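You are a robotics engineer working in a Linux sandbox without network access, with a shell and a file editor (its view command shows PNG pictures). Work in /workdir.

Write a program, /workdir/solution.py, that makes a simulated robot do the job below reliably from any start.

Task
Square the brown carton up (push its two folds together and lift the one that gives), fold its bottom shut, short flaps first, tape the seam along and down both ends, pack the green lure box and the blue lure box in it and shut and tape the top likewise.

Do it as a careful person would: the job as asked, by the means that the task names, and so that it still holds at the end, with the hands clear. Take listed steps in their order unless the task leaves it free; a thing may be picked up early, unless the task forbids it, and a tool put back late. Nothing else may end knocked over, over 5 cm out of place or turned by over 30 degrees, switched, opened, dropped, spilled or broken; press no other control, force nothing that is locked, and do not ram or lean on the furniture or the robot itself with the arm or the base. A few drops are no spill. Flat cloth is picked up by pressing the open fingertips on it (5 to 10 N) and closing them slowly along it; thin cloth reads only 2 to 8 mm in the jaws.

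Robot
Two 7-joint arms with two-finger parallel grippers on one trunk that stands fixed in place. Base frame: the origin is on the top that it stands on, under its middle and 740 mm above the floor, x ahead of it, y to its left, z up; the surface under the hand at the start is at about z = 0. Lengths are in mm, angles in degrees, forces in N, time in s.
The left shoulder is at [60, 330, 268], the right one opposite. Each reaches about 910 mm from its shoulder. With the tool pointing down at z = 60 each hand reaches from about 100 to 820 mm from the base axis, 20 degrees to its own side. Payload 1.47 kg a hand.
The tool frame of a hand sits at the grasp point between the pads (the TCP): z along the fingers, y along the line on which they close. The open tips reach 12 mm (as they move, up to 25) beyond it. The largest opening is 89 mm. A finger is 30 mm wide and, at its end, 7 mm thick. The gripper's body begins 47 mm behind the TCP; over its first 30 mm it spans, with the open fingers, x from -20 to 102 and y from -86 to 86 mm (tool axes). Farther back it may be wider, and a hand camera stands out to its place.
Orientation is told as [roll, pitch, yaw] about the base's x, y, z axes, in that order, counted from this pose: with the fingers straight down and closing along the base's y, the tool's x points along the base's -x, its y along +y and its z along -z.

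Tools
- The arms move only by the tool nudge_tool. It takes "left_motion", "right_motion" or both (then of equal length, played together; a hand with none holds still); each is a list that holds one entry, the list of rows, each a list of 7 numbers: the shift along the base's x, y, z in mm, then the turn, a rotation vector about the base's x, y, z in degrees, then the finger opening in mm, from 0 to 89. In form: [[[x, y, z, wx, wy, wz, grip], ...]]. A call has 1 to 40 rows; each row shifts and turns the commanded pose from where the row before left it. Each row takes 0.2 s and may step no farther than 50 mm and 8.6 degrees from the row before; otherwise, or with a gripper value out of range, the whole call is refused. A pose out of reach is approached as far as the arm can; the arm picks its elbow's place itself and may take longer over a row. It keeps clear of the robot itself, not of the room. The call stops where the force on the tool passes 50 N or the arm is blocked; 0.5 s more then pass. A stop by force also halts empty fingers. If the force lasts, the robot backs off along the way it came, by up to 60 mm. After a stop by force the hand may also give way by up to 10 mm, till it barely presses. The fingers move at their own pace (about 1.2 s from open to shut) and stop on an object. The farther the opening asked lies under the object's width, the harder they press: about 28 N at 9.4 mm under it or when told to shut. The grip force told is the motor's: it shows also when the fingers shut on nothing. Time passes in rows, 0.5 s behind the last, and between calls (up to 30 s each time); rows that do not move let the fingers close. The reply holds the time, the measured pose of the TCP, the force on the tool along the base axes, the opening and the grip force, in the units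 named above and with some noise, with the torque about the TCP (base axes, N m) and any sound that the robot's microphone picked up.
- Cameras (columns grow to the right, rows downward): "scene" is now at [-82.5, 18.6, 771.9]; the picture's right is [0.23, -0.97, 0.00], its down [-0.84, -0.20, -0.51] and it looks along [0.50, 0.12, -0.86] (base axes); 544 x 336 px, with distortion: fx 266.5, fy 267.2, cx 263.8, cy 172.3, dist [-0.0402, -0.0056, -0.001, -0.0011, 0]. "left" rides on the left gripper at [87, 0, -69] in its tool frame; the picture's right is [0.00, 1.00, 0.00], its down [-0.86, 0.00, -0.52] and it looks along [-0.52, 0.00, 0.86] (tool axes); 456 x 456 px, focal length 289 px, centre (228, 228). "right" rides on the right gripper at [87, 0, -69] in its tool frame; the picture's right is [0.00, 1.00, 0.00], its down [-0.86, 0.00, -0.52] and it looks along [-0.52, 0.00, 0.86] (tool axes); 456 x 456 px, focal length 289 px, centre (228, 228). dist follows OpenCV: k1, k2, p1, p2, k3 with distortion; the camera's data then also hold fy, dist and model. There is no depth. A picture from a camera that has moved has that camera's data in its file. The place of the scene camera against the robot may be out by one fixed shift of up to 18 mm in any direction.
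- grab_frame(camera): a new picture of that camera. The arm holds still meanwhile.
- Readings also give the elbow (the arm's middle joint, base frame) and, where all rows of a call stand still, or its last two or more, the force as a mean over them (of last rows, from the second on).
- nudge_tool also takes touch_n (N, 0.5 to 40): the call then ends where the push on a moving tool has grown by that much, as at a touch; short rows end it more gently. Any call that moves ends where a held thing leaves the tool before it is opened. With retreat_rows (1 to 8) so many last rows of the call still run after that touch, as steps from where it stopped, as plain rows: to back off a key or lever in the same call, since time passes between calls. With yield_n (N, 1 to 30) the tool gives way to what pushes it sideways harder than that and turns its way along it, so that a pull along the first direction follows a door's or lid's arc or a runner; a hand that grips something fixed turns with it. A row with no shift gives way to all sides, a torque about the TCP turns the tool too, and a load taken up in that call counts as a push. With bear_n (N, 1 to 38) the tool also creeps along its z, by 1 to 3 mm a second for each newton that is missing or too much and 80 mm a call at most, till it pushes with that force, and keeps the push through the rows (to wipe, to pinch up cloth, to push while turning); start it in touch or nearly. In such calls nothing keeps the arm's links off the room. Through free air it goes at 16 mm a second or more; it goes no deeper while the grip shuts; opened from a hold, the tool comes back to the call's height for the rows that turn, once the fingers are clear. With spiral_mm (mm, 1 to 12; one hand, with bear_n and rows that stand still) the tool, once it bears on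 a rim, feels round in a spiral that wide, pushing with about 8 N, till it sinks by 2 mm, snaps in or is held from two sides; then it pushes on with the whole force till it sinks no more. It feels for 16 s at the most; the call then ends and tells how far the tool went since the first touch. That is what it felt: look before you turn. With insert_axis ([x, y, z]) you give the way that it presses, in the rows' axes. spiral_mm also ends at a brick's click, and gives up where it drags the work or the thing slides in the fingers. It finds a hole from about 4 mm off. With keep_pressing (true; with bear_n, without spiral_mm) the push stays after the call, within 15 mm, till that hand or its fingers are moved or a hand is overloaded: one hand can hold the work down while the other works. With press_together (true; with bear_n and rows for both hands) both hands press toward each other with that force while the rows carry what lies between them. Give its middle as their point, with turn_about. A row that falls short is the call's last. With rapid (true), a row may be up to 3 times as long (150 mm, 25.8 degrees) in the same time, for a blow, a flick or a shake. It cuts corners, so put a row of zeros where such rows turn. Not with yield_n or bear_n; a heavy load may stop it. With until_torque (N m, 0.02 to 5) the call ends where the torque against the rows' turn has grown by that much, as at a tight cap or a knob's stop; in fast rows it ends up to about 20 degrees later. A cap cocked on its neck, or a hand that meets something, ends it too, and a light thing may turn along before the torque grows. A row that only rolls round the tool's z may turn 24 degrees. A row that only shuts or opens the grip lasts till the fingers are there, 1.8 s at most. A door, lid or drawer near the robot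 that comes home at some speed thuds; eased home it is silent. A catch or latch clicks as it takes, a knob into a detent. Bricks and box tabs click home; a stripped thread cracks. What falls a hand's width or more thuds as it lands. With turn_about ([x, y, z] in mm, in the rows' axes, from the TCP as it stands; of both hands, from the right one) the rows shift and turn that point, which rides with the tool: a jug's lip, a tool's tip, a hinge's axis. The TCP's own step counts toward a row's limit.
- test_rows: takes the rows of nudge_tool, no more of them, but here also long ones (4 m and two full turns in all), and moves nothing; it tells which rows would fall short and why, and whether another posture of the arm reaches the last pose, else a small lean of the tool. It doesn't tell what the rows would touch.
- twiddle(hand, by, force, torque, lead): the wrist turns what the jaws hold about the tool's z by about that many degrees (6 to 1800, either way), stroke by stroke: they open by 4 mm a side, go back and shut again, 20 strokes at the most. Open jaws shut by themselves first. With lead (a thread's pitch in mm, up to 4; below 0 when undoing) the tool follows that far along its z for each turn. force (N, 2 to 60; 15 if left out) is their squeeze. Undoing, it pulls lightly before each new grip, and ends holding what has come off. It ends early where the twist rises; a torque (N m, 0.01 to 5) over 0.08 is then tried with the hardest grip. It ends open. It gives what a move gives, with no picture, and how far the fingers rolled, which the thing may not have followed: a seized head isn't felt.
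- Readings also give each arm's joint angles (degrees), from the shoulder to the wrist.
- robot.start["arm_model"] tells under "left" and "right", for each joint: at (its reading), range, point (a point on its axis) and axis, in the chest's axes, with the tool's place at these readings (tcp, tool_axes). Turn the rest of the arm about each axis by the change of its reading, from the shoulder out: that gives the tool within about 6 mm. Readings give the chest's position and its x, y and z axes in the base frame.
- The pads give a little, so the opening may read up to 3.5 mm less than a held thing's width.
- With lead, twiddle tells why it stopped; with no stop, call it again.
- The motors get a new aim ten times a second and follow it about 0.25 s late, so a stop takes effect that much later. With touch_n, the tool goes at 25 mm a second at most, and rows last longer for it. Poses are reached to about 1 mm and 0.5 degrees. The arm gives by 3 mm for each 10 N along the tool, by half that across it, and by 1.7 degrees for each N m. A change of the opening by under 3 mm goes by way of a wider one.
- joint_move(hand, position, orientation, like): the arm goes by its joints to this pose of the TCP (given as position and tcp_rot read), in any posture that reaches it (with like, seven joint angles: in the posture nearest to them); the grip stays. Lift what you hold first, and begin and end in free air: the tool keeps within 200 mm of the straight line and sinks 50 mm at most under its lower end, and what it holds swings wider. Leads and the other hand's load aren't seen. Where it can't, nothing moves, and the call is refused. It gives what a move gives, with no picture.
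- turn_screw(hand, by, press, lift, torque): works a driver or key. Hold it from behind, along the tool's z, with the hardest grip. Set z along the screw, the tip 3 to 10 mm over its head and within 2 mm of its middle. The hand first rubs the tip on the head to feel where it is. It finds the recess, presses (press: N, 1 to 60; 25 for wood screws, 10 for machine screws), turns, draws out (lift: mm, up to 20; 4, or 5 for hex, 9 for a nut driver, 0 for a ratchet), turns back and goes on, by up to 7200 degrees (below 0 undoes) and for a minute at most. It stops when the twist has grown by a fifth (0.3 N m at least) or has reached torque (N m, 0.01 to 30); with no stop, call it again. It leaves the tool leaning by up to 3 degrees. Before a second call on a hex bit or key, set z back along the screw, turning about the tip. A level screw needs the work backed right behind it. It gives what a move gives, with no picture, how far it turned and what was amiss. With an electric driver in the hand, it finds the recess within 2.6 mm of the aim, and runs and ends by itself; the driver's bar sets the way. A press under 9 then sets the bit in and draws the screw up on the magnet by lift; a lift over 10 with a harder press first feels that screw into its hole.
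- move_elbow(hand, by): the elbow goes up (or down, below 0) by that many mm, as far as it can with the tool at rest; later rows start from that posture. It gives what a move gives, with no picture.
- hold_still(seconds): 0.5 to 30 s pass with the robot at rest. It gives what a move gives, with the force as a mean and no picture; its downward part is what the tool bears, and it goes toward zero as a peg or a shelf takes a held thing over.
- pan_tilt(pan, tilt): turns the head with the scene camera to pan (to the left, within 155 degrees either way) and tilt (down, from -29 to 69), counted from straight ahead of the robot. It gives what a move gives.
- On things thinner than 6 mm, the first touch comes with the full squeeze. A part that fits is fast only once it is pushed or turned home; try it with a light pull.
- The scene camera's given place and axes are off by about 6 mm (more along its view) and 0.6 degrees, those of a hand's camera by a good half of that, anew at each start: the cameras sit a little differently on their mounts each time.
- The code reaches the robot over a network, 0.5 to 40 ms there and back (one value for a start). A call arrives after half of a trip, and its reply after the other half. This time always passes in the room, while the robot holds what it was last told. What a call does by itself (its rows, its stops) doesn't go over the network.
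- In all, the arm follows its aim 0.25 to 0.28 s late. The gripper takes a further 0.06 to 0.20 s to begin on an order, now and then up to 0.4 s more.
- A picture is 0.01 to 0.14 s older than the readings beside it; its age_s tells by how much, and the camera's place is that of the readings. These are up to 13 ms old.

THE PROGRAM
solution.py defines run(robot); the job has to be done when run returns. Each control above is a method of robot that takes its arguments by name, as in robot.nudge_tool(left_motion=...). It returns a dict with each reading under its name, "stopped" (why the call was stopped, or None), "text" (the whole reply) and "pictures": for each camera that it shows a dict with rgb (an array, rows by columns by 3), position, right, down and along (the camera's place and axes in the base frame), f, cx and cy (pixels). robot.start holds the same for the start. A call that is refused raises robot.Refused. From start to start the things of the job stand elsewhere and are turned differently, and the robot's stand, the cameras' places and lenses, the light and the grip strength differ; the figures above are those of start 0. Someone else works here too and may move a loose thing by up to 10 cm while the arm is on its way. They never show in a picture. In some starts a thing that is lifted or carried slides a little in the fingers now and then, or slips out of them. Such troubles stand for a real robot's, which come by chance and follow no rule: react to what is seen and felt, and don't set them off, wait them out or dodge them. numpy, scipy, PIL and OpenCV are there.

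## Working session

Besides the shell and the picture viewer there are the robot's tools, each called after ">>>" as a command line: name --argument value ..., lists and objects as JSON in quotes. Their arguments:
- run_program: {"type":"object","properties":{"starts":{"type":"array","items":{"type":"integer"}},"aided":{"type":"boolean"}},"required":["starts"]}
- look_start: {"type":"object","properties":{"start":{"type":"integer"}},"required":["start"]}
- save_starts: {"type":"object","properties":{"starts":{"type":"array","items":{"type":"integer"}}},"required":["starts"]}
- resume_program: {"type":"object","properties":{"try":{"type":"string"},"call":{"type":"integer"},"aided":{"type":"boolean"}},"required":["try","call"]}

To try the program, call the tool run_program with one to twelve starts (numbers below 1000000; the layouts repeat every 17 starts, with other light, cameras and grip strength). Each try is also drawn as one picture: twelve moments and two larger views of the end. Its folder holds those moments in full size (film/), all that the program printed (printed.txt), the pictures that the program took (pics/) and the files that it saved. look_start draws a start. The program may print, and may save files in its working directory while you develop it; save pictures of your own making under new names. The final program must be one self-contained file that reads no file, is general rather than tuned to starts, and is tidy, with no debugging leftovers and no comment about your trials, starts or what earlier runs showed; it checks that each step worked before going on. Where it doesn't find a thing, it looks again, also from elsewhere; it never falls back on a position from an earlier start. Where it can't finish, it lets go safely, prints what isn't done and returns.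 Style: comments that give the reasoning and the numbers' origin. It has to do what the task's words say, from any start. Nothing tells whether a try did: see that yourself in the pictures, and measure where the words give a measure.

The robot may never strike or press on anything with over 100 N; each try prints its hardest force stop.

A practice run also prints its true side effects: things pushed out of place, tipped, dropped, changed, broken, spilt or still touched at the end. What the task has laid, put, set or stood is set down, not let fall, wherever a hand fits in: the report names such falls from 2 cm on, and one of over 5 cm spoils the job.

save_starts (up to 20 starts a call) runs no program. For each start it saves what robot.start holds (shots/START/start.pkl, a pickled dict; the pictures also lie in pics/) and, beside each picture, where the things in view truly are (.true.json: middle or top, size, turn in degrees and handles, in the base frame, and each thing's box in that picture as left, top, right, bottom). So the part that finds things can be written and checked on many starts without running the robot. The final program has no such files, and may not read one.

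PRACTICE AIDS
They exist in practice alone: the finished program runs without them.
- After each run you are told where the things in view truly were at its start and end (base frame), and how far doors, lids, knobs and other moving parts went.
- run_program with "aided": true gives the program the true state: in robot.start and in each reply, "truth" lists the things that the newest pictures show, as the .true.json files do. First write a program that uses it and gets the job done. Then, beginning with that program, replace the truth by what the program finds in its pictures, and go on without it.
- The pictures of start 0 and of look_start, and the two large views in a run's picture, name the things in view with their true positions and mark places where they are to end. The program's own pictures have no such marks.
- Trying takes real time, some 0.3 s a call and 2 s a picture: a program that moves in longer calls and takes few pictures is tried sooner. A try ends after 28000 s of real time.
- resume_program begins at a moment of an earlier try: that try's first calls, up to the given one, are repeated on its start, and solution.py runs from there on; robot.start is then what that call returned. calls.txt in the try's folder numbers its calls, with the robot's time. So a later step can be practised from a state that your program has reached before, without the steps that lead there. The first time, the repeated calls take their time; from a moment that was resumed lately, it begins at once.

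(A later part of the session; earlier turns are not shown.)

View /workdir/v/s0.png

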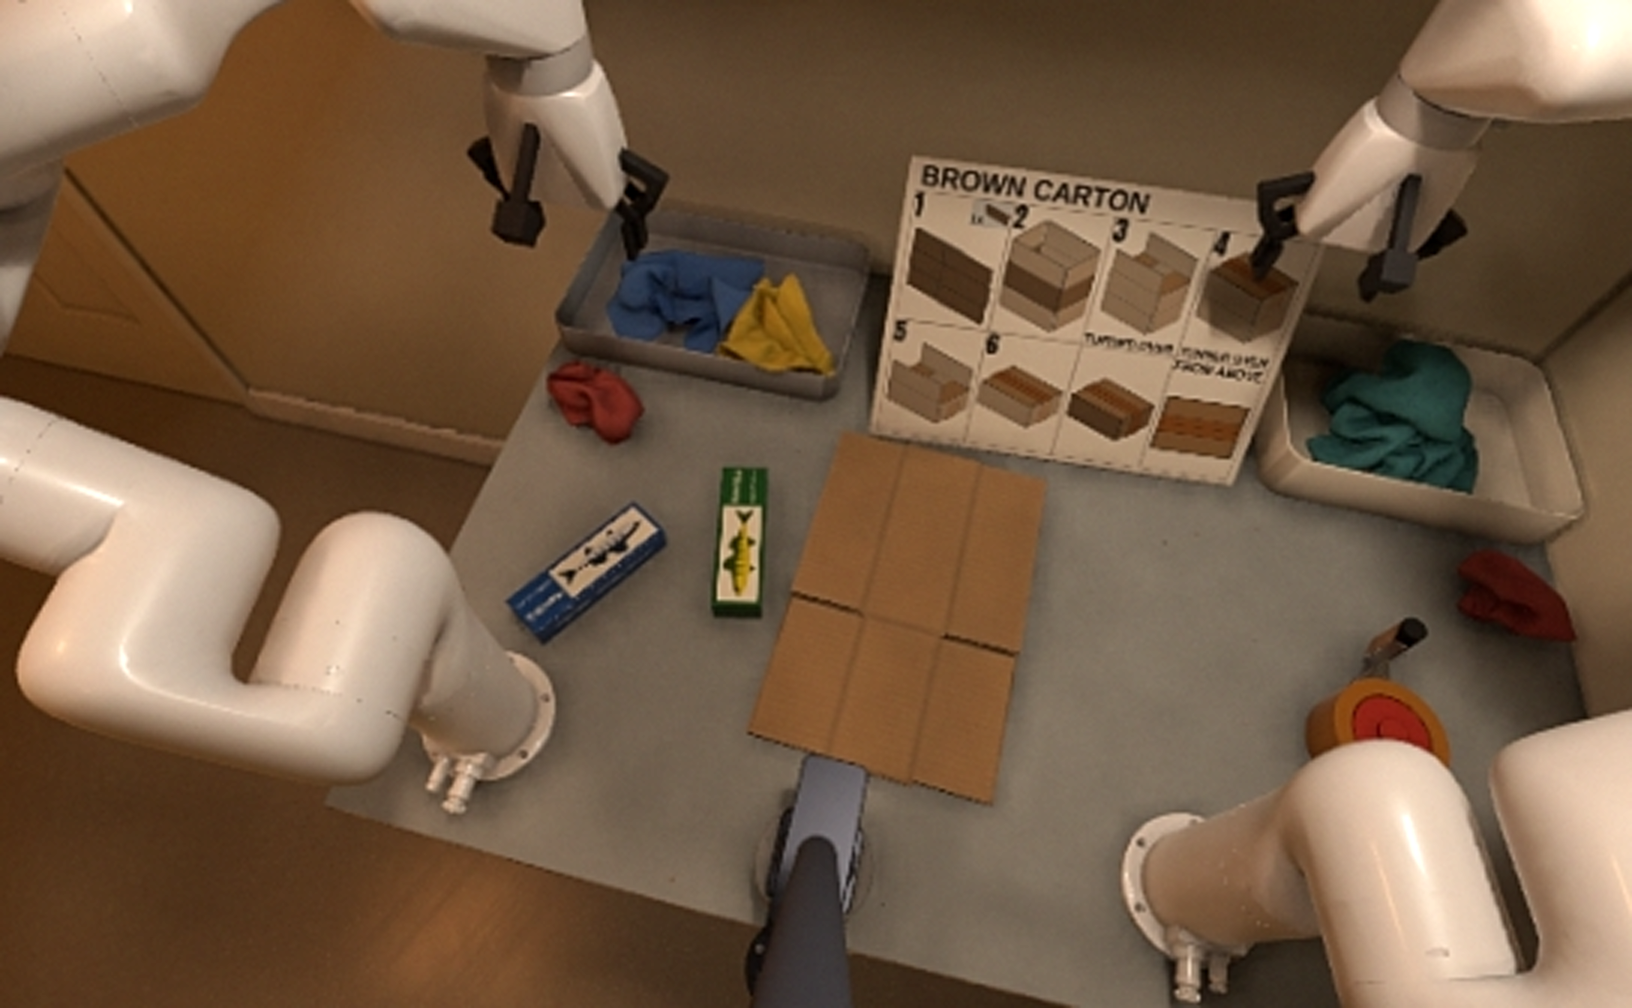

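View /workdir/v/all0.png

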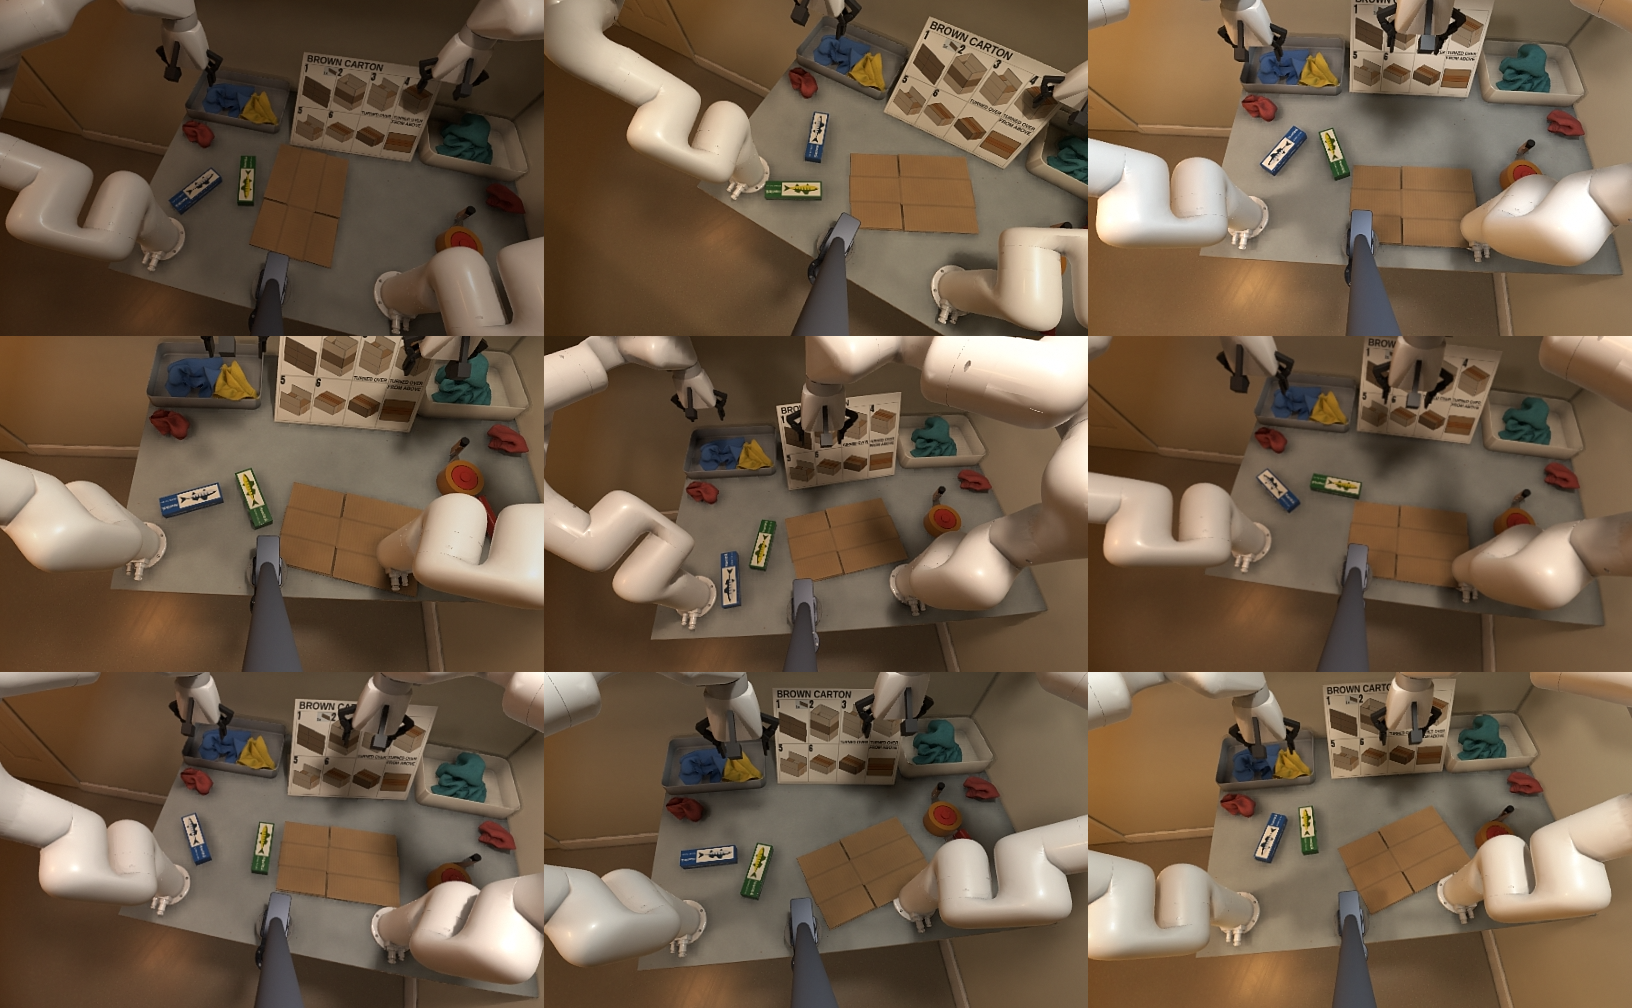

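View /workdir/v/all1.png

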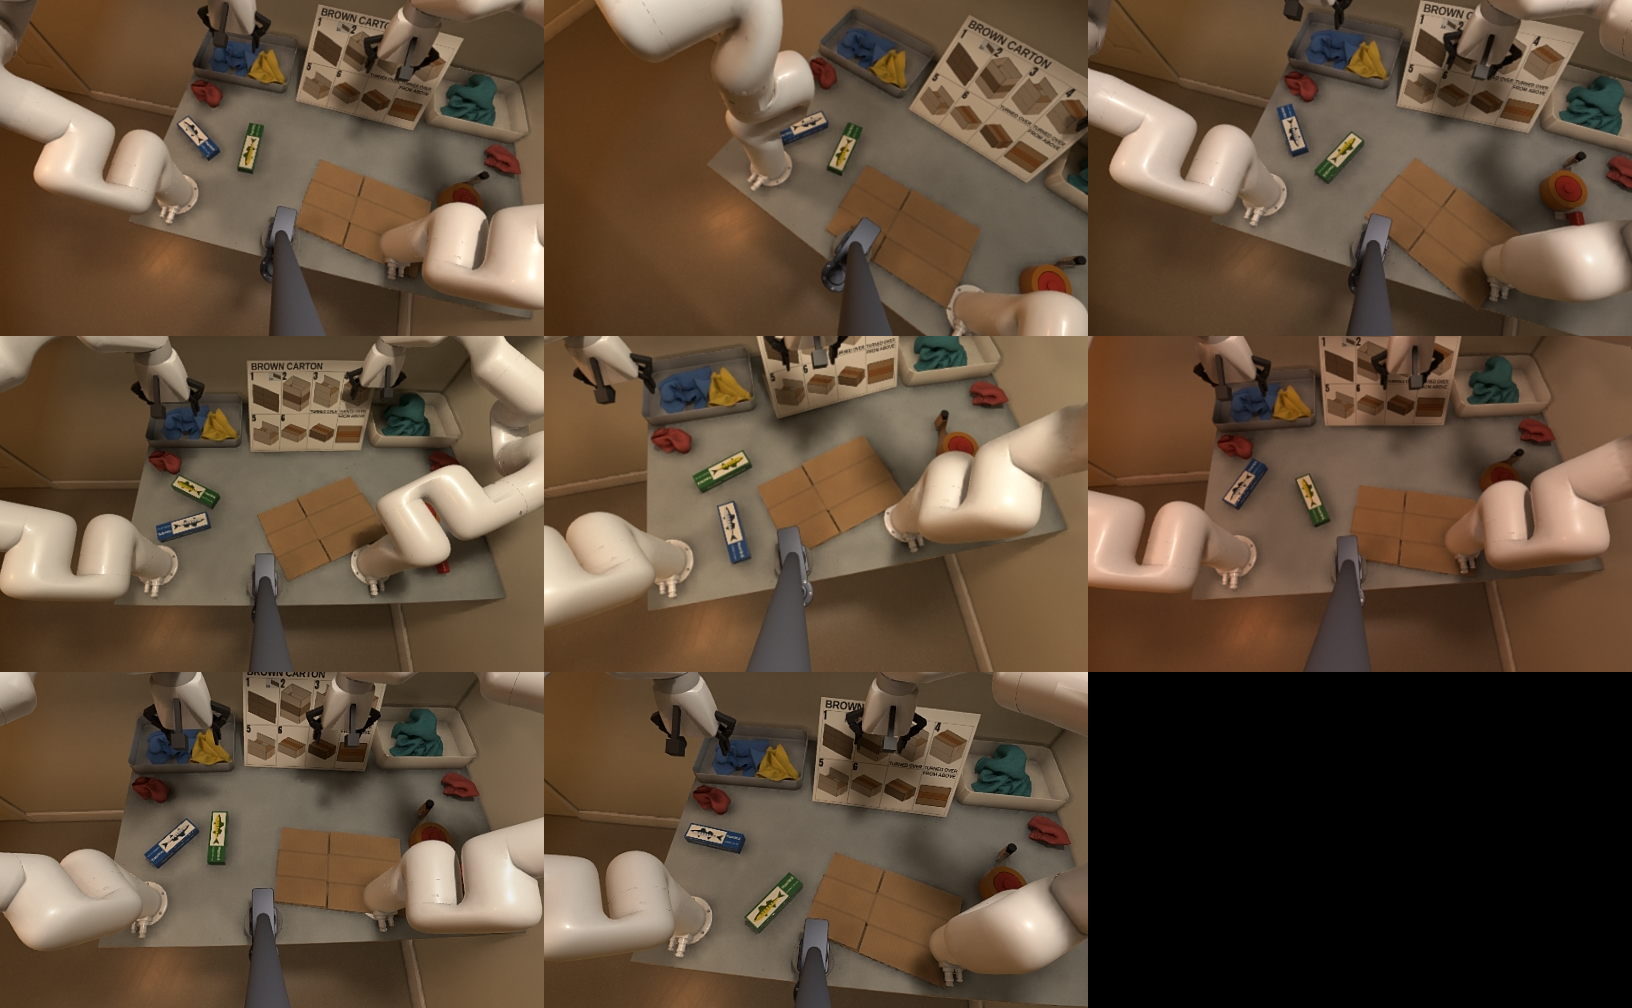

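```bash
cd /workdir; python3 -c "
import json,glob
for i in range(17):
    seen={}
    for c in ['scene','left','right']:
        d=json.load(open(f'shots/{i}/pics/000_{c}.true.json'))
        for t in d['things']:
            seen[t['name']+(str(t['centre'][1]>0) if 'sock' in t['name'] else '')]=t
    print('---',i)
    for n,t in sorted(seen.items()):
        if any(k in n for k in ['cloth','shirt','sock','basket']) : continue
        t=dict(t);t.pop('box',None);t.pop('name'); t.pop('moves',None)
        print('  ',n,json.dumps(t).replace('.0,',',').replace('.0]',']').replace('\"',''))
"
```

```text
--- 0
   blue lure box {centre: [223, 287, 16], size: [165, 50, 32], yaw: 149, tilt: 0, foot_top_z: [0, 32]}
   brown carton back bottom flap {centre: [350, -125, 11], handles: [[384, -156, 11]], axis: [1, -0.05, 0], pivot: [352, -87, 11], now: 0, shut_open: [90, 0]}
   brown carton back top flap {centre: [358, 38, 11], handles: [[360, 67, 11]], axis: [-1, 0.05, 0], pivot: [356, 0, 11], now: 0, shut_open: [90, 0]}
   brown carton back wall {centre: [354, -43, 11], axis: [-0.05, -1, 0], pivot: [464, -49, 9], now: 178, shut_open: [90, 0]}
   brown carton front top flap {centre: [209, 45, 2], handles: [[210, 75, 2]], axis: [1, -0.05, 0], pivot: [207, 7, 2], now: 0, shut_open: [90, 0]}
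   brown carton inside {top: [203, -73, 79], size: [208, 138], yaw: -3.0}
   carton leaflet {centre: [585, -163, 133], size: [420, 193, 265], yaw: -86, tilt: 0, foot_top_z: [0, 265]}
   green lure box {centre: [296, 145, 16], size: [165, 50, 32], yaw: 12, tilt: 0, foot_top_z: [0, 32]}
--- 1
   blue lure box {centre: [270, 210, 16], size: [165, 50, 32], yaw: -160, tilt: 0, foot_top_z: [0, 32]}
   brown carton back bottom flap {centre: [220, -227, 11], handles: [[210, -272, 11]], axis: [0.46, -0.89, 0], pivot: [254, -210, 11], now: 0, shut_open: [90, 0]}
   brown carton back top flap {centre: [364, -153, 11], handles: [[391, -139, 11]], axis: [-0.46, 0.89, 0], pivot: [330, -170, 11], now: 0, shut_open: [90, 0]}
   brown carton back wall {centre: [292, -190, 11], axis: [-0.89, -0.46, 0], pivot: [342, -288, 9], now: 178, shut_open: [90, 0]}
   brown carton inside {top: [190, -74, 79], size: [208, 138], yaw: -63.0}
   brown carton right top flap {centre: [377, -186, 4], handles: [[403, -172, 4]], axis: [0.46, -0.89, 0.03], pivot: [343, -203, 4], now: -0, shut_open: [90, 0]}
   carton leaflet {centre: [569, -143, 133], size: [420, 193, 265], yaw: -90, tilt: 0, foot_top_z: [0, 265]}
   green lure box {centre: [79, 181, 16], size: [165, 50, 32], yaw: 120, tilt: 0, foot_top_z: [0, 32]}
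   red tape gun {centre: [214, -524, 29], size: [307, 125, 58], yaw: 13, tilt: 0, foot_top_z: [0, 58], handles: [[127, -561, 29]]}
--- 2
   blue lure box {centre: [276, 251, 16], size: [165, 50, 32], yaw: -31, tilt: 0, foot_top_z: [0, 32]}
   brown carton back top flap {centre: [206, -227, 11], handles: [[236, -227, 11]], axis: [0, 1, 0], pivot: [168, -227, 11], now: 0, shut_open: [90, 0]}
   brown carton back wall {centre: [124, -227, 11], axis: [-1, 0, 0], pivot: [124, -337, 9], now: 178, shut_open: [90, 0]}
   brown carton front top flap {centre: [206, -77, 2], handles: [[236, -77, 2]], axis: [0, -1, 0], pivot: [168, -77, 2], now: 0, shut_open: [90, 0]}
   brown carton inside {top: [87, -77, 79], size: [208, 138], yaw: -90.0}
   brown carton left top flap {centre: [202, -42, 8], handles: [[232, -42, 8]], axis: [0, 1, -0.03], pivot: [164, -42, 8], now: 0, shut_open: [90, 0]}
   brown carton left wall {centre: [124, -42, 8], axis: [-1, 0, 0], pivot: [124, -117, 9], now: 2, shut_open: [90, 0]}
   carton leaflet {centre: [620, -151, 133], size: [420, 193, 265], yaw: -90, tilt: 0, foot_top_z: [0, 265]}
   green lure box {centre: [273, 93, 16], size: [165, 50, 32], yaw: -157, tilt: 0, foot_top_z: [0, 32]}
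--- 3
   blue lure box {centre: [188, 212, 16], size: [165, 50, 32], yaw: 109, tilt: 0, foot_top_z: [0, 32]}
   brown carton back top flap {centre: [172, -312, 11], handles: [[201, -318, 11]], axis: [0.21, 0.98, 0], pivot: [134, -304, 11], now: 0, shut_open: [90, 0]}
   brown carton back wall {centre: [92, -295, 11], axis: [-0.98, 0.21, 0], pivot: [69, -402, 9], now: 178, shut_open: [90, 0]}
   brown carton front top flap {centre: [203, -165, 2], handles: [[232, -171, 2]], axis: [-0.21, -0.98, 0], pivot: [165, -157, 2], now: 0, shut_open: [90, 0]}
   brown carton inside {top: [87, -140, 79], size: [208, 138], yaw: -102.0}
   brown carton left top flap {centre: [206, -130, 8], handles: [[235, -136, 8]], axis: [0.21, 0.98, -0.03], pivot: [169, -122, 8], now: 0, shut_open: [90, 0]}
   carton leaflet {centre: [550, -220, 133], size: [420, 193, 265], yaw: -93, tilt: 0, foot_top_z: [0, 265]}
   green lure box {centre: [201, 44, 16], size: [165, 50, 32], yaw: -157, tilt: 0, foot_top_z: [0, 32]}
   red tape gun {centre: [239, -555, 29], size: [307, 125, 58], yaw: 17, tilt: 0, foot_top_z: [0, 58], handles: [[155, -599, 29]]}
--- 4
   blue lure box {centre: [106, 224, 16], size: [165, 50, 32], yaw: 7, tilt: 0, foot_top_z: [0, 32]}
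   brown carton back bottom flap {centre: [159, -231, 11], handles: [[135, -271, 11]], axis: [0.17, -0.99, 0], pivot: [196, -224, 11], now: 0, shut_open: [90, 0]}
   brown carton back top flap {centre: [319, -203, 11], handles: [[348, -198, 11]], axis: [-0.17, 0.99, 0], pivot: [281, -210, 11], now: 0, shut_open: [90, 0]}
   brown carton back wall {centre: [239, -217, 11], axis: [-0.99, -0.17, 0], pivot: [258, -325, 9], now: 178, shut_open: [90, 0]}
   brown carton front bottom flap {centre: [133, -83, 2], handles: [[98, -53, 2]], axis: [-0.17, 0.99, 0], pivot: [171, -77, 2], now: 0, shut_open: [90, 0]}
   brown carton front top flap {centre: [294, -56, 2], handles: [[323, -51, 2]], axis: [0.17, -0.99, 0], pivot: [256, -62, 2], now: 0, shut_open: [90, 0]}
   brown carton inside {top: [177, -76, 79], size: [208, 138], yaw: -80.0}
   brown carton left bottom flap {centre: [131, -48, 8], handles: [[106, -77, 9]], axis: [0.17, -0.98, 0.03], pivot: [169, -41, 8], now: 0, shut_open: [90, 0]}
   brown carton left top flap {centre: [284, -22, 8], handles: [[313, -17, 8]], axis: [-0.17, 0.98, -0.03], pivot: [246, -28, 8], now: 0, shut_open: [90, 0]}
   brown carton left wall {centre: [208, -35, 8], axis: [-0.99, -0.17, 0], pivot: [220, -109, 9], now: 2, shut_open: [90, 0]}
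   carton leaflet {centre: [551, -158, 133], size: [420, 193, 265], yaw: -83, tilt: 0, foot_top_z: [0, 265]}
   green lure box {centre: [215, 125, 16], size: [165, 50, 32], yaw: -12, tilt: 0, foot_top_z: [0, 32]}
--- 5
   blue lure box {centre: [240, 286, 16], size: [165, 50, 32], yaw: -128, tilt: 0, foot_top_z: [0, 32]}
   brown carton back top flap {centre: [206, -227, 11], handles: [[236, -227, 11]], axis: [0, 1, 0], pivot: [168, -227, 11], now: 0, shut_open: [90, 0]}
   brown carton back wall {centre: [125, -227, 11], axis: [-1, 0, 0], pivot: [125, -337, 9], now: 178, shut_open: [90, 0]}
   brown carton front top flap {centre: [206, -77, 2], handles: [[236, -77, 2]], axis: [0, -1, 0], pivot: [168, -77, 2], now: 0, shut_open: [90, 0]}
   brown carton inside {top: [87, -77, 79], size: [208, 138], yaw: -90.0}
   brown carton left top flap {centre: [202, -42, 8], handles: [[232, -42, 8]], axis: [0, 1, -0.03], pivot: [164, -42, 8], now: 0, shut_open: [90, 0]}
   brown carton left wall {centre: [125, -42, 8], axis: [-1, 0, 0], pivot: [125, -117, 9], now: 2, shut_open: [90, 0]}
   carton leaflet {centre: [620, -151, 133], size: [420, 193, 265], yaw: -90, tilt: 0, foot_top_z: [0, 265]}
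   green lure box {centre: [280, 98, 16], size: [165, 50, 32], yaw: 86, tilt: 0, foot_top_z: [0, 32]}
--- 6
   blue lure box {centre: [218, 293, 16], size: [165, 50, 32], yaw: -147, tilt: 0, foot_top_z: [0, 32]}
   brown carton back bottom flap {centre: [156, -239, 11], handles: [[128, -276, 11]], axis: [0.04, -1, 0], pivot: [194, -237, 11], now: 0, shut_open: [90, 0]}
   brown carton back top flap {centre: [318, -232, 11], handles: [[348, -231, 11]], axis: [-0.04, 1, 0], pivot: [280, -234, 11], now: 0, shut_open: [90, 0]}
   brown carton back wall {centre: [237, -235, 11], axis: [-1, -0.04, 0], pivot: [242, -345, 9], now: 178, shut_open: [90, 0]}
   brown carton front bottom flap {centre: [149, -89, 2], handles: [[118, -55, 2]], axis: [-0.04, 1, 0], pivot: [188, -88, 2], now: 0, shut_open: [90, 0]}
   brown carton front top flap {centre: [312, -82, 2], handles: [[342, -81, 2]], axis: [0.04, -1, 0], pivot: [274, -84, 2], now: 0, shut_open: [90, 0]}
   brown carton inside {top: [194, -87, 79], size: [208, 138], yaw: -88.0}
   brown carton left bottom flap {centre: [152, -54, 8], handles: [[123, -79, 9]], axis: [0.04, -1, 0.03], pivot: [190, -52, 8], now: 0, shut_open: [90, 0]}
   brown carton left top flap {centre: [307, -47, 8], handles: [[336, -46, 8]], axis: [-0.04, 1, -0.03], pivot: [268, -49, 8], now: 0, shut_open: [90, 0]}
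   brown carton left wall {centre: [229, -51, 8], axis: [-1, -0.04, 0], pivot: [232, -126, 9], now: 2, shut_open: [90, 0]}
   carton leaflet {centre: [576, -156, 133], size: [420, 193, 265], yaw: -81, tilt: 0, foot_top_z: [0, 265]}
   green lure box {centre: [229, 78, 16], size: [165, 50, 32], yaw: -177, tilt: 0, foot_top_z: [0, 32]}
--- 7
   blue lure box {centre: [249, 267, 16], size: [165, 50, 32], yaw: 92, tilt: 0, foot_top_z: [0, 32]}
   brown carton back bottom flap {centre: [118, -305, 11], handles: [[101, -349, 11]], axis: [0.32, -0.95, 0], pivot: [154, -293, 11], now: 0, shut_open: [90, 0]}
   brown carton back top flap {centre: [272, -254, 11], handles: [[301, -245, 11]], axis: [-0.32, 0.95, 0], pivot: [236, -266, 11], now: 0, shut_open: [90, 0]}
   brown carton back wall {centre: [195, -280, 11], axis: [-0.95, -0.32, 0], pivot: [230, -384, 9], now: 178, shut_open: [90, 0]}
   brown carton front top flap {centre: [225, -112, 2], handles: [[253, -102, 2]], axis: [0.32, -0.95, 0], pivot: [189, -124, 2], now: 0, shut_open: [90, 0]}
   brown carton inside {top: [113, -149, 79], size: [208, 138], yaw: -72.0}
   brown carton left top flap {centre: [210, -80, 8], handles: [[238, -70, 8]], axis: [-0.32, 0.95, -0.03], pivot: [174, -92, 8], now: 0, shut_open: [90, 0]}
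   brown carton left wall {centre: [137, -104, 8], axis: [-0.95, -0.32, 0], pivot: [160, -175, 9], now: 2, shut_open: [90, 0]}
   carton leaflet {centre: [596, -173, 133], size: [420, 193, 265], yaw: -96, tilt: 0, foot_top_z: [0, 265]}
   green lure box {centre: [192, 120, 16], size: [165, 50, 32], yaw: 162, tilt: 0, foot_top_z: [0, 32]}
   red tape gun {centre: [275, -505, 29], size: [307, 125, 58], yaw: 17, tilt: 0, foot_top_z: [0, 58], handles: [[191, -549, 29]]}
--- 8
   blue lure box {centre: [295, 238, 16], size: [165, 50, 32], yaw: -19, tilt: 0, foot_top_z: [0, 32]}
   brown carton back bottom flap {centre: [144, -288, 11], handles: [[129, -331, 11]], axis: [0.35, -0.94, 0], pivot: [180, -274, 11], now: 0, shut_open: [90, 0]}
   brown carton back top flap {centre: [297, -230, 11], handles: [[324, -220, 11]], axis: [-0.35, 0.94, 0], pivot: [261, -244, 11], now: 0, shut_open: [90, 0]}
   brown carton back wall {centre: [220, -259, 11], axis: [-0.94, -0.35, 0], pivot: [259, -362, 9], now: 178, shut_open: [90, 0]}
   brown carton front bottom flap {centre: [91, -147, 2], handles: [[51, -124, 2]], axis: [-0.35, 0.94, 0], pivot: [127, -134, 2], now: 0, shut_open: [90, 0]}
   brown carton front top flap {centre: [244, -90, 2], handles: [[272, -79, 2]], axis: [0.35, -0.94, 0], pivot: [208, -103, 2], now: 0, shut_open: [90, 0]}
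   brown carton inside {top: [133, -132, 79], size: [208, 138], yaw: -69.0}
   brown carton left bottom flap {centre: [83, -113, 8], handles: [[63, -146, 9]], axis: [0.35, -0.94, 0.03], pivot: [118, -100, 8], now: 0, shut_open: [90, 0]}
   brown carton left top flap {centre: [228, -58, 8], handles: [[256, -48, 8]], axis: [-0.35, 0.94, -0.03], pivot: [192, -72, 8], now: 0, shut_open: [90, 0]}
   brown carton left wall {centre: [155, -86, 8], axis: [-0.94, -0.35, 0], pivot: [182, -156, 9], now: 2, shut_open: [90, 0]}
   carton leaflet {centre: [617, -185, 133], size: [420, 193, 265], yaw: -91, tilt: 0, foot_top_z: [0, 265]}
   green lure box {centre: [312, 116, 16], size: [165, 50, 32], yaw: -176, tilt: 0, foot_top_z: [0, 32]}
--- 9
   blue lure box {centre: [255, 330, 16], size: [165, 50, 32], yaw: -124, tilt: 0, foot_top_z: [0, 32]}
   brown carton back top flap {centre: [202, -323, 11], handles: [[231, -328, 11]], axis: [0.18, 0.98, 0], pivot: [164, -316, 11], now: 0, shut_open: [90, 0]}
   brown carton back wall {centre: [122, -308, 11], axis: [-0.98, 0.18, 0], pivot: [102, -417, 9], now: 178, shut_open: [90, 0]}
   brown carton front top flap {centre: [228, -175, 2], handles: [[257, -180, 2]], axis: [-0.18, -0.98, 0], pivot: [191, -168, 2], now: 0, shut_open: [90, 0]}
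   brown carton inside {top: [112, -154, 79], size: [208, 138], yaw: -100.0}
   brown carton left bottom flap {centre: [78, -112, 8], handles: [[45, -131, 9]], axis: [-0.18, -0.98, 0.03], pivot: [116, -119, 8], now: 0, shut_open: [90, 0]}
   brown carton left top flap {centre: [231, -140, 8], handles: [[260, -145, 8]], axis: [0.18, 0.98, -0.03], pivot: [193, -133, 8], now: 0, shut_open: [90, 0]}
   brown carton left wall {centre: [154, -126, 8], axis: [-0.98, 0.18, 0], pivot: [141, -200, 9], now: 2, shut_open: [90, 0]}
   carton leaflet {centre: [574, -167, 133], size: [420, 193, 265], yaw: -93, tilt: 0, foot_top_z: [0, 265]}
   green lure box {centre: [262, 151, 16], size: [165, 50, 32], yaw: 1, tilt: 0, foot_top_z: [0, 32]}
--- 10
   blue lure box {centre: [215, 334, 16], size: [165, 50, 32], yaw: 152, tilt: 0, foot_top_z: [0, 32]}
   brown carton back top flap {centre: [221, -156, 11], handles: [[251, -154, 11]], axis: [-0.07, 1, 0], pivot: [183, -159, 11], now: 0, shut_open: [90, 0]}
   brown carton inside {top: [93, -15, 79], size: [208, 138], yaw: -86.0}
   carton leaflet {centre: [584, -113, 133], size: [420, 193, 265], yaw: -91, tilt: 0, foot_top_z: [0, 265]}
   green lure box {centre: [239, 184, 16], size: [165, 50, 32], yaw: 12, tilt: 0, foot_top_z: [0, 32]}
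   red tape gun {centre: [187, -471, 29], size: [307, 125, 58], yaw: 7, tilt: 0, foot_top_z: [0, 58], handles: [[96, -500, 29]]}
--- 11
   blue lure box {centre: [273, 327, 16], size: [165, 50, 32], yaw: 38, tilt: 0, foot_top_z: [0, 32]}
   brown carton back top flap {centre: [159, -273, 11], handles: [[187, -285, 11]], axis: [0.41, 0.91, 0], pivot: [125, -258, 11], now: 0, shut_open: [90, 0]}
   brown carton back wall {centre: [85, -240, 11], axis: [-0.91, 0.41, 0], pivot: [40, -341, 9], now: 178, shut_open: [90, 0]}
   brown carton front bottom flap {centre: [72, -70, 2], handles: [[59, -26, 2]], axis: [0.41, 0.91, 0], pivot: [107, -86, 2], now: 0, shut_open: [90, 0]}
   brown carton front top flap {centre: [220, -136, 2], handles: [[248, -148, 2]], axis: [-0.41, -0.91, 0], pivot: [185, -121, 2], now: 0, shut_open: [90, 0]}
   brown carton inside {top: [112, -88, 79], size: [208, 138], yaw: -114.0}
   brown carton left bottom flap {centre: [90, -40, 8], handles: [[53, -50, 9]], axis: [-0.41, -0.91, 0.03], pivot: [124, -55, 8], now: 0, shut_open: [90, 0]}
   brown carton left top flap {centre: [231, -103, 8], handles: [[258, -115, 8]], axis: [0.41, 0.91, -0.03], pivot: [196, -87, 8], now: 0, shut_open: [90, 0]}
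   brown carton left wall {centre: [160, -71, 8], axis: [-0.91, 0.41, 0], pivot: [130, -140, 9], now: 2, shut_open: [90, 0]}
   carton leaflet {centre: [565, -162, 133], size: [420, 193, 265], yaw: -87, tilt: 0, foot_top_z: [0, 265]}
   green lure box {centre: [227, 159, 16], size: [165, 50, 32], yaw: 157, tilt: 0, foot_top_z: [0, 32]}
--- 12
   blue lure box {centre: [183, 260, 16], size: [165, 50, 32], yaw: 107, tilt: 0, foot_top_z: [0, 32]}
   brown carton back top flap {centre: [297, -226, 11], handles: [[324, -215, 11]], axis: [-0.4, 0.92, 0], pivot: [262, -242, 11], now: 0, shut_open: [90, 0]}
   brown carton back wall {centre: [222, -259, 11], axis: [-0.92, -0.4, 0], pivot: [266, -360, 9], now: 178, shut_open: [90, 0]}
   brown carton front top flap {centre: [237, -89, 2], handles: [[265, -77, 2]], axis: [0.4, -0.92, 0], pivot: [202, -104, 2], now: 0, shut_open: [90, 0]}
   brown carton inside {top: [129, -136, 79], size: [208, 138], yaw: -67.0}
   brown carton left top flap {centre: [220, -58, 8], handles: [[247, -46, 8]], axis: [-0.4, 0.92, -0.03], pivot: [185, -73, 8], now: 0, shut_open: [90, 0]}
   carton leaflet {centre: [584, -159, 133], size: [420, 193, 265], yaw: -89, tilt: 0, foot_top_z: [0, 265]}
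   green lure box {centre: [311, 236, 16], size: [165, 50, 32], yaw: -118, tilt: 0, foot_top_z: [0, 32]}
   red tape gun {centre: [177, -525, 29], size: [307, 125, 58], yaw: 1, tilt: 0, foot_top_z: [0, 58], handles: [[84, -543, 29]]}
--- 13
   blue lure box {centre: [111, 149, 16], size: [165, 50, 32], yaw: -171, tilt: 0, foot_top_z: [0, 32]}
   brown carton back bottom flap {centre: [124, -233, 11], handles: [[106, -276, 11]], axis: [0.3, -0.95, 0], pivot: [160, -221, 11], now: 0, shut_open: [90, 0]}
   brown carton back top flap {centre: [279, -184, 11], handles: [[308, -175, 11]], axis: [-0.3, 0.95, 0], pivot: [243, -196, 11], now: 0, shut_open: [90, 0]}
   brown carton back wall {centre: [202, -209, 11], axis: [-0.95, -0.3, 0], pivot: [235, -313, 9], now: 178, shut_open: [90, 0]}
   brown carton front bottom flap {centre: [79, -90, 2], handles: [[40, -65, 2]], axis: [-0.3, 0.95, 0], pivot: [115, -78, 2], now: 0, shut_open: [90, 0]}
   brown carton front top flap {centre: [234, -41, 2], handles: [[263, -32, 2]], axis: [0.3, -0.95, 0], pivot: [198, -53, 2], now: 0, shut_open: [90, 0]}
   brown carton inside {top: [121, -77, 79], size: [208, 138], yaw: -73.0}
   brown carton left bottom flap {centre: [72, -55, 8], handles: [[51, -87, 9]], axis: [0.3, -0.95, 0.03], pivot: [109, -44, 8], now: 0, shut_open: [90, 0]}
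   brown carton left top flap {centre: [220, -9, 8], handles: [[248, 0, 8]], axis: [-0.3, 0.95, -0.03], pivot: [184, -20, 8], now: 0, shut_open: [90, 0]}
   brown carton left wall {centre: [146, -32, 8], axis: [-0.95, -0.3, 0], pivot: [169, -104, 9], now: 2, shut_open: [90, 0]}
   carton leaflet {centre: [583, -216, 133], size: [420, 193, 265], yaw: -82, tilt: 0, foot_top_z: [0, 265]}
   green lure box {centre: [299, 163, 16], size: [165, 50, 32], yaw: 111, tilt: 0, foot_top_z: [0, 32]}
--- 14
   blue lure box {centre: [290, 314, 16], size: [165, 50, 32], yaw: -31, tilt: 0, foot_top_z: [0, 32]}
   brown carton back top flap {centre: [174, -291, 11], handles: [[203, -297, 11]], axis: [0.22, 0.98, 0], pivot: [137, -282, 11], now: 0, shut_open: [90, 0]}
   brown carton back wall {centre: [95, -273, 11], axis: [-0.98, 0.22, 0], pivot: [70, -380, 9], now: 178, shut_open: [90, 0]}
   brown carton front top flap {centre: [207, -145, 2], handles: [[236, -151, 2]], axis: [-0.22, -0.98, 0], pivot: [170, -136, 2], now: 0, shut_open: [90, 0]}
   brown carton inside {top: [92, -118, 79], size: [208, 138], yaw: -103.0}
   brown carton left top flap {centre: [211, -110, 8], handles: [[240, -116, 8]], axis: [0.22, 0.97, -0.03], pivot: [174, -101, 8], now: 0, shut_open: [90, 0]}
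   brown carton left wall {centre: [136, -92, 8], axis: [-0.98, 0.22, 0], pivot: [119, -166, 9], now: 2, shut_open: [90, 0]}
   carton leaflet {centre: [589, -159, 133], size: [420, 193, 265], yaw: -94, tilt: 0, foot_top_z: [0, 265]}
   green lure box {centre: [220, 101, 16], size: [165, 50, 32], yaw: -159, tilt: 0, foot_top_z: [0, 32]}
   red tape gun {centre: [199, -486, 29], size: [307, 125, 58], yaw: -13, tilt: 0, foot_top_z: [0, 58], handles: [[104, -482, 29]]}
--- 15
   blue lure box {centre: [240, 268, 16], size: [165, 50, 32], yaw: 136, tilt: 0, foot_top_z: [0, 32]}
   brown carton back top flap {centre: [217, -315, 11], handles: [[246, -319, 11]], axis: [0.15, 0.99, 0], pivot: [179, -309, 11], now: 0, shut_open: [90, 0]}
   brown carton back wall {centre: [136, -303, 11], axis: [-0.99, 0.15, 0], pivot: [120, -412, 9], now: 178, shut_open: [90, 0]}
   brown carton front bottom flap {centre: [78, -143, 2], handles: [[54, -103, 2]], axis: [0.15, 0.99, 0], pivot: [116, -148, 2], now: 0, shut_open: [90, 0]}
   brown carton front top flap {centre: [239, -167, 2], handles: [[268, -171, 2]], axis: [-0.15, -0.99, 0], pivot: [201, -161, 2], now: 0, shut_open: [90, 0]}
   brown carton inside {top: [122, -149, 79], size: [208, 138], yaw: -98.0}
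   brown carton left bottom flap {centre: [87, -109, 8], handles: [[54, -128, 9]], axis: [-0.15, -0.99, 0.03], pivot: [125, -114, 8], now: 0, shut_open: [90, 0]}
   brown carton left top flap {centre: [240, -131, 8], handles: [[270, -136, 8]], axis: [0.15, 0.99, -0.03], pivot: [202, -126, 8], now: 0, shut_open: [90, 0]}
   brown carton left wall {centre: [164, -120, 8], axis: [-0.99, 0.15, 0], pivot: [153, -194, 9], now: 2, shut_open: [90, 0]}
   carton leaflet {centre: [610, -163, 133], size: [420, 193, 265], yaw: -94, tilt: 0, foot_top_z: [0, 265]}
   green lure box {centre: [254, 130, 16], size: [165, 50, 32], yaw: 178, tilt: 0, foot_top_z: [0, 32]}
   red tape gun {centre: [189, -530, 29], size: [307, 125, 58], yaw: 20, tilt: 0, foot_top_z: [0, 58], handles: [[107, -578, 29]]}
--- 16
   blue lure box {centre: [299, 316, 16], size: [165, 50, 32], yaw: -98, tilt: 0, foot_top_z: [0, 32]}
   brown carton back top flap {centre: [186, -269, 11], handles: [[214, -278, 11]], axis: [0.3, 0.96, 0], pivot: [149, -258, 11], now: 0, shut_open: [90, 0]}
   brown carton front top flap {centre: [230, -126, 2], handles: [[258, -135, 2]], axis: [-0.3, -0.96, 0], pivot: [193, -115, 2], now: 0, shut_open: [90, 0]}
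   brown carton inside {top: [117, -91, 79], size: [208, 138], yaw: -107.0}
   brown carton left top flap {centre: [237, -92, 8], handles: [[265, -100, 8]], axis: [0.3, 0.95, -0.03], pivot: [200, -80, 8], now: 0, shut_open: [90, 0]}
   brown carton left wall {centre: [163, -69, 8], axis: [-0.96, 0.3, 0], pivot: [140, -140, 9], now: 2, shut_open: [90, 0]}
   carton leaflet {centre: [556, -166, 133], size: [420, 193, 265], yaw: -92, tilt: 0, foot_top_z: [0, 265]}
   green lure box {centre: [129, 113, 16], size: [165, 50, 32], yaw: -36, tilt: 0, foot_top_z: [0, 32]}
```

>>> look_start --start 10

```text
time_s: 0.0
left_position: [186.3, 710.1, 342.8]
left_tcp_rot: [0.0, 0.0, 0.0]
left_wrist_force: [0.0, 0.0, 0.1]
left_moment: [0.04, -0.02, -0.04]
left_width: 89.0
left_grip_force: 0.1
left_joint angles: [-66.7, -15.2, -4.2, 113.8, -1.1, 81.3, 109.4]
left_elbow: [45.8, 308.0, 565.5]
right_position: [549.6, -330.6, 216.3]
right_tcp_rot: [0.0, -0.1, -0.1]
right_wrist_force: [0.2, -0.7, -0.5]
right_moment: [0.01, 0.01, 0.01]
right_width: 88.9
right_grip_force: 0.0
right_joint angles: [104.7, -38.2, -88.8, 111.2, -40.0, 74.2, -150.9]
right_elbow: [154.6, -491.2, 498.3]
chest position: [-0.1, 0.0, 267.9]
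chest axes: [[1.0, 0.0, 0.0], [0.0, 1.0, 0.0], [0.0, 0.0, 1.0]]
head pan, tilt: [37.8, 68.8]
pictures: runs/002_start10/pics/000_scene.png, runs/002_start10/pics/000_right.png, runs/002_start10/pics/000_left.png
```

```bash
cd /workdir; python3 -c "
import pickle
for i in range(17):
    d=pickle.load(open(f'shots/{i}/start.pkl','rb'))
    print(i,d['left_position'],d['left_tcp_rot'],d['left_joint angles'],d['right_position'],d['right_tcp_rot'],d['right_joint angles'],d['head pan, tilt'],d['pictures']['scene']['position'],d['pictures']['scene']['f'],d['pictures']['left']['f'],d['pictures']['right']['f'])
"
```

```text
0 [429.4, 316.4, 275.2] [0.0, -0.1, 0.0] [81.8, -51.4, -56.8, 126.7, -40.9, 88.3, -140.4] [549.7, -330.3, 275.0] [0.0, -0.1, -0.1] [103.3, -33.8, -85.1, 104.5, -34.2, 80.6, -154.5] [13.5, 59.2] [-82.5  18.6 771.9] 266.5 288.8 288.8
1 [377.3, 268.2, 326.7] [0.0, 0.0, 0.0] [71.2, -45.1, -40.3, 127.1, -27.3, 90.2, -139.9] [549.6, -330.1, 216.1] [0.0, 0.0, 0.0] [-74.2, 47.4, 95.3, 110.2, -48.1, 80.3, -145.7] [30.3, 68.6] [-104.    32.6  760.1] 265.2 288.8 288.8
2 [449.7, 288.6, 237.5] [0.0, 0.0, 0.0] [71.6, -30.3, -56.6, 129.9, -26.6, 70.1, -151.3] [380.2, -93.9, 342.5] [0.0, 0.0, 0.0] [44.1, -15.8, -6.6, 114.3, -1.8, 81.4, -141.9] [3.8, 67.4] [-93.4   4.4 761.5] 264.1 288.8 288.8
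3 [383.8, 77.2, 337.7] [0.0, 0.0, 0.0] [41.1, -13.2, -2.7, 112.8, -0.6, 80.4, -141.5] [419.5, -340.0, 276.1] [0.0, 0.0, 0.0] [66.5, -43.1, -51.6, 129.3, -32.7, 82.3, -151.2] [2.1, 70.0] [-97.6   2.2 758.6] 290.0 288.8 288.8
4 [585.7, 288.5, 237.4] [0.0, 0.0, 0.0] [-59.6, 35.7, 81.5, 100.1, -36.3, 76.8, -150.5] [385.9, -67.7, 309.1] [0.0, 0.0, 0.0] [41.2, -11.9, -2.2, 116.2, -0.5, 75.6, -140.8] [-3.1, 60.5] [-82.3  -4.3 770.2] 242.8 288.8 288.8
5 [374.4, 271.3, 319.0] [0.1, -0.1, 0.1] [70.8, -46.2, -40.5, 128.8, -28.0, 89.6, -139.5] [385.5, -70.0, 312.0] [0.0, 0.0, 0.0] [41.0, -12.2, -2.1, 116.1, -0.5, 76.2, -141.0] [7.2, 68.0] [-94.6   8.2 760.8] 250.4 288.8 288.8
6 [449.8, 287.6, 235.9] [0.0, 0.0, 0.0] [62.7, -24.6, -50.2, 130.5, -20.3, 67.2, -156.6] [442.6, -135.6, 289.7] [0.0, 0.0, 0.0] [63.8, -11.7, -33.7, 117.0, -6.8, 72.9, -147.4] [11.3, 65.0] [-90.5  13.8 764.4] 260.8 288.8 288.8
7 [378.1, 101.1, 311.3] [0.1, -0.1, 0.0] [45.9, -17.1, -8.7, 120.5, -2.8, 76.5, -141.8] [398.4, -235.7, 324.9] [0.0, 0.0, 0.0] [75.3, -38.3, -43.1, 123.7, -25.1, 86.6, -139.4] [-5.3, 64.2] [-88.3  -6.7 765.3] 262.9 288.8 288.8
8 [432.0, 166.0, 258.8] [0.0, 0.0, 0.0] [80.4, -21.6, -50.0, 125.1, -17.4, 70.1, -141.3] [428.1, -175.9, 269.9] [0.0, 0.0, 0.0] [78.9, -24.0, -48.4, 124.9, -18.6, 72.4, -141.2] [-5.2, 66.7] [-92.2  -6.3 762.3] 247.3 288.8 288.8
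9 [407.9, 218.5, 287.2] [0.0, 0.0, 0.1] [83.6, -39.3, -50.2, 127.0, -29.4, 81.8, -134.7] [431.4, -167.3, 272.1] [0.0, 0.0, 0.0] [78.9, -21.8, -48.1, 123.5, -16.9, 72.2, -141.8] [13.6, 68.4] [-96.7  15.2 760.3] 255.7 288.8 288.8
10 [186.3, 710.1, 342.8] [0.0, 0.0, 0.0] [-66.7, -15.2, -4.2, 113.8, -1.1, 81.3, 109.4] [549.6, -330.6, 216.3] [0.0, -0.1, -0.1] [104.7, -38.2, -88.8, 111.2, -40.0, 74.2, -150.9] [37.8, 68.8] [-109.    39.6  759.9] 267.4 288.8 288.8
11 [390.9, 247.8, 337.7] [0.0, 0.0, 0.0] [84.8, -47.3, -45.9, 122.0, -31.9, 94.2, -132.8] [449.7, -108.9, 237.8] [0.0, 0.0, 0.0] [26.0, -4.4, 3.5, 120.2, 0.3, 64.2, -150.7] [16.6, 68.2] [-97.3  18.7 760.5] 278.8 288.8 288.8
12 [403.8, 225.9, 294.4] [0.0, 0.0, 0.0] [84.5, -42.3, -49.9, 126.7, -31.1, 84.6, -133.5] [549.6, -330.4, 216.0] [0.0, 0.0, -0.1] [-69.6, 67.5, 104.9, 108.2, -63.9, 96.1, -136.9] [-1.4, 66.6] [-91.9  -1.6 762.4] 244.1 288.8 288.8
13 [436.3, 308.1, 236.3] [0.0, 0.0, 0.0] [58.4, -28.3, -48.0, 133.0, -22.3, 68.4, -157.4] [375.7, -110.4, 301.1] [0.0, 0.0, 0.0] [60.4, -20.0, -21.8, 123.4, -7.5, 75.3, -138.3] [-10.8, 71.7] [-101.5  -11.1  756.8] 273.6 288.8 288.8
14 [403.6, 226.6, 282.0] [0.0, 0.0, 0.1] [93.9, -51.4, -54.2, 127.6, -39.3, 89.0, -126.1] [430.5, -169.7, 254.0] [0.0, 0.0, 0.0] [80.3, -22.4, -50.2, 126.2, -18.2, 69.5, -141.2] [-3.7, 68.8] [-95.6  -4.2 759.9] 263.4 288.8 288.8
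15 [364.9, 142.7, 310.2] [0.0, 0.0, 0.0] [45.3, -24.2, -11.2, 126.4, -4.7, 77.4, -143.9] [420.3, -194.1, 248.0] [0.0, 0.0, 0.0] [79.0, -28.4, -50.2, 130.1, -22.8, 70.5, -139.6] [-0.9, 67.5] [-93.4  -1.1 761.3] 269.2 288.8 288.8
16 [368.3, 280.2, 305.5] [0.0, 0.0, 0.0] [60.3, -43.6, -36.1, 132.6, -24.0, 85.4, -145.4] [450.2, -107.2, 273.9] [0.0, 0.0, 0.0] [30.2, -5.4, -0.5, 115.3, -0.1, 70.1, -150.3] [6.2, 62.2] [-85.1   8.1 768. ] 296.4 288.8 288.8
```

```bash
mkdir -p /workdir/dev && cd /workdir/dev && cat > lib0.py <<'EOF'
import numpy as np, cv2, json, pickle
from scipy.spatial.transform import Rotation as Rot

R_DOWN = np.array([[-1.,0,0],[0,1,0],[0,0,-1]])
def A(*v): return np.array(v,float)
def unit(v): v=np.asarray(v,float); return v/np.linalg.norm(v)
def rot(axis,deg): return Rot.from_rotvec(unit(axis)*np.radians(deg)).as_matrix()
def rpy2R(rpy): return Rot.from_euler('xyz',rpy,degrees=True).as_matrix()@R_DOWN
def R2rpy(R): return Rot.from_matrix(R@R_DOWN.T).as_euler('xyz',degrees=True)
def rotvec(R): return np.degrees(Rot.from_matrix(R).as_rotvec())
def frame(z,x=None,y=None):
    z=unit(z)
    if x is not None:
        x=unit(np.asarray(x,float)-z*np.dot(x,z)); y=np.cross(z,x)
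    else:
        y=unit(np.asarray(y,float)-z*np.dot(y,z)); x=np.cross(y,z)
    return np.column_stack([x,y,z])
def down(yaw): return rot((0,0,1),yaw)@R_DOWN
X,Y,Z=np.eye(3)

class Bot:
    def __init__(s,robot):
        s.r=robot; s.last=robot.start; s.n=0
        s.p={};s.R={};s.g={}
        for h in('left','right'):
            s.sync(h); s.g[h]=min(89,s.last[h+'_width']) if s.last[h+'_grip_force']<3 else 0
    def pose(s,h): return np.array(s.last[h+'_position']),rpy2R(s.last[h+'_tcp_rot'])
    def sync(s,h): s.p[h],s.R[h]=s.pose(h)
    def take(s,rep):
        s.last={**s.last,**rep}; return rep
    def show(s,tag,hs=('left','right')):
        l=s.last
        print(f"[{tag}] t={l['time_s']} stop={l['stopped']}")
        for h in hs: print('    ',h,l[h+'_position'],l[h+'_tcp_rot'],'F',l[h+'_wrist_force'],'M',l[h+'_moment'],'w',l[h+'_width'],l[h+'_grip_force'],'q',l[h+'_joint angles'])
        extra=[t for t in l['text'].split('\n') if not t.startswith(('left_','right_','time_s','chest','head'))]
        if extra: print('    ',extra)
    def play(s,paths,step=40,turn=8,tag=None,**kw):
        """paths: hand -> list of (p,R,g) waypoints, equal counts"""
        rows={h:[] for h in paths}; cmd={h:[] for h in paths}
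        cur={h:(s.p[h],s.R[h],s.g[h]) for h in paths}
        for k in range(len(next(iter(paths.values())))):
            n=1;d={}
            for h in paths:
                p,R,g=paths[h][k]; p0,R0,g0=cur[h]
                p=p0 if p is None else np.array(p,float); R=R0 if R is None else R; g=g0 if g is None else g
                w=rotvec(R@R0.T); d[h]=(p,R,g,w)
                n=max(n,int(np.ceil(np.linalg.norm(p-p0)/step-1e-6)),int(np.ceil(np.linalg.norm(w)/turn-1e-6)))
            for h in paths:
                p,R,g,w=d[h]; p0,R0,g0=cur[h]
                for i in range(n):
                    rows[h].append([*map(float,(p-p0)/n),*map(float,w/n),float(g)])
                    cmd[h].append((p0+(p-p0)*(i+1)/n,Rot.from_rotvec(np.radians(w*(i+1)/n)).as_matrix()@R0,g))
                cur[h]=(p,R,g)
        N=len(rows[h])
        for i in range(0,N,40):
            rep=s.take(s.r.nudge_tool(**{h+'_motion':[rows[h][i:i+40]] for h in paths},**kw))
            for h in paths: s.p[h],s.R[h],s.g[h]=cmd[h][min(i+40,N)-1]
            if rep['stopped']:
                for h in paths: s.sync(h)
                break
        if tag: s.show(tag,list(paths))
        return rep
    def go(s,h,p=None,R=None,g=None,**kw): return s.play({h:[(p,R,g)]},**kw)
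    def jmove(s,h,p,R,like=None,tag=None):
        kw={} if like is None else {'like':[float(v) for v in like]}
        rep=s.take(s.r.joint_move(hand=h,position=[float(v) for v in p],orientation=[float(v) for v in R2rpy(R)],**kw))
        s.sync(h)
        if tag: s.show(tag,[h])
        return rep
    def pic(s,cam):
        rep=s.take(s.r.grab_frame(camera=cam)); return rep['pictures'][cam]
    def truth(s,key=''):
        for t in s.last.get('truth',[]):
            if key in t['name']: print('      T',{k:v for k,v in t.items() if k not in('box','moves','shut_open')})
CAM_AT=A(87,0,-69)
CAM_R=np.column_stack([A(0,1,0),unit((-.856,0,-.517)),unit((-.517,0,.856))])
def look_pose(eye,target,downdir):
    al=unit(np.array(target,float)-eye); dn=unit(np.array(downdir,float)-al*np.dot(downdir,al)); rt=np.cross(dn,al)
    R=np.column_stack([rt,dn,al])@CAM_R.T
    return np.array(eye,float)-R@CAM_AT,R
EOF
cat > e1.py <<'EOF'
def run(robot):
    b=Bot(robot)
    print(robot.start.keys())
    b.truth()
    b.go('right',(400,-450,300),down(0),tag='a')
    rep=b.go('right',(330,-500,250),rot(Y,20)@down(0),tag='b')
    print(rep.keys(), rep['pictures'].keys())
    b.pic('right'); b.truth()
    b.go('right',(330,-480,100),rot(Y,20)@down(0),tag='c')
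    b.pic('right'); b.truth()
    b.go('right',(390,-450,90),rot(Y,30)@down(0),tag='c')
    b.pic('right'); b.truth()
    b.go('right',(370,-420,40),rot(Y,40)@down(0),tag='c')
    b.pic('right'); b.truth()
    b.take(robot.pan_tilt(pan=-50,tilt=55)); b.pic('scene'); b.truth()
    b.go('right',(380,-330,250),down(0),tag='c')
    b.go('right',(420,-250,200),rot(Y,-15)@down(0),tag='c')
    b.pic('right')
    b.go('right',(420,-50,200),rot(Y,-15)@down(0),tag='c')
    b.pic('right')
    b.take(robot.pan_tilt(pan=-20,tilt=60)); b.pic('scene'); b.truth()
EOF
cat > mk.sh <<'EOF'
#!/bin/bash
cd /workdir/dev; cat "$@" > ../solution.py; python3 -m py_compile ../solution.py && echo ok
EOF
chmod +x mk.sh; ./mk.sh lib0.py e1.py
```

```text
ok
```

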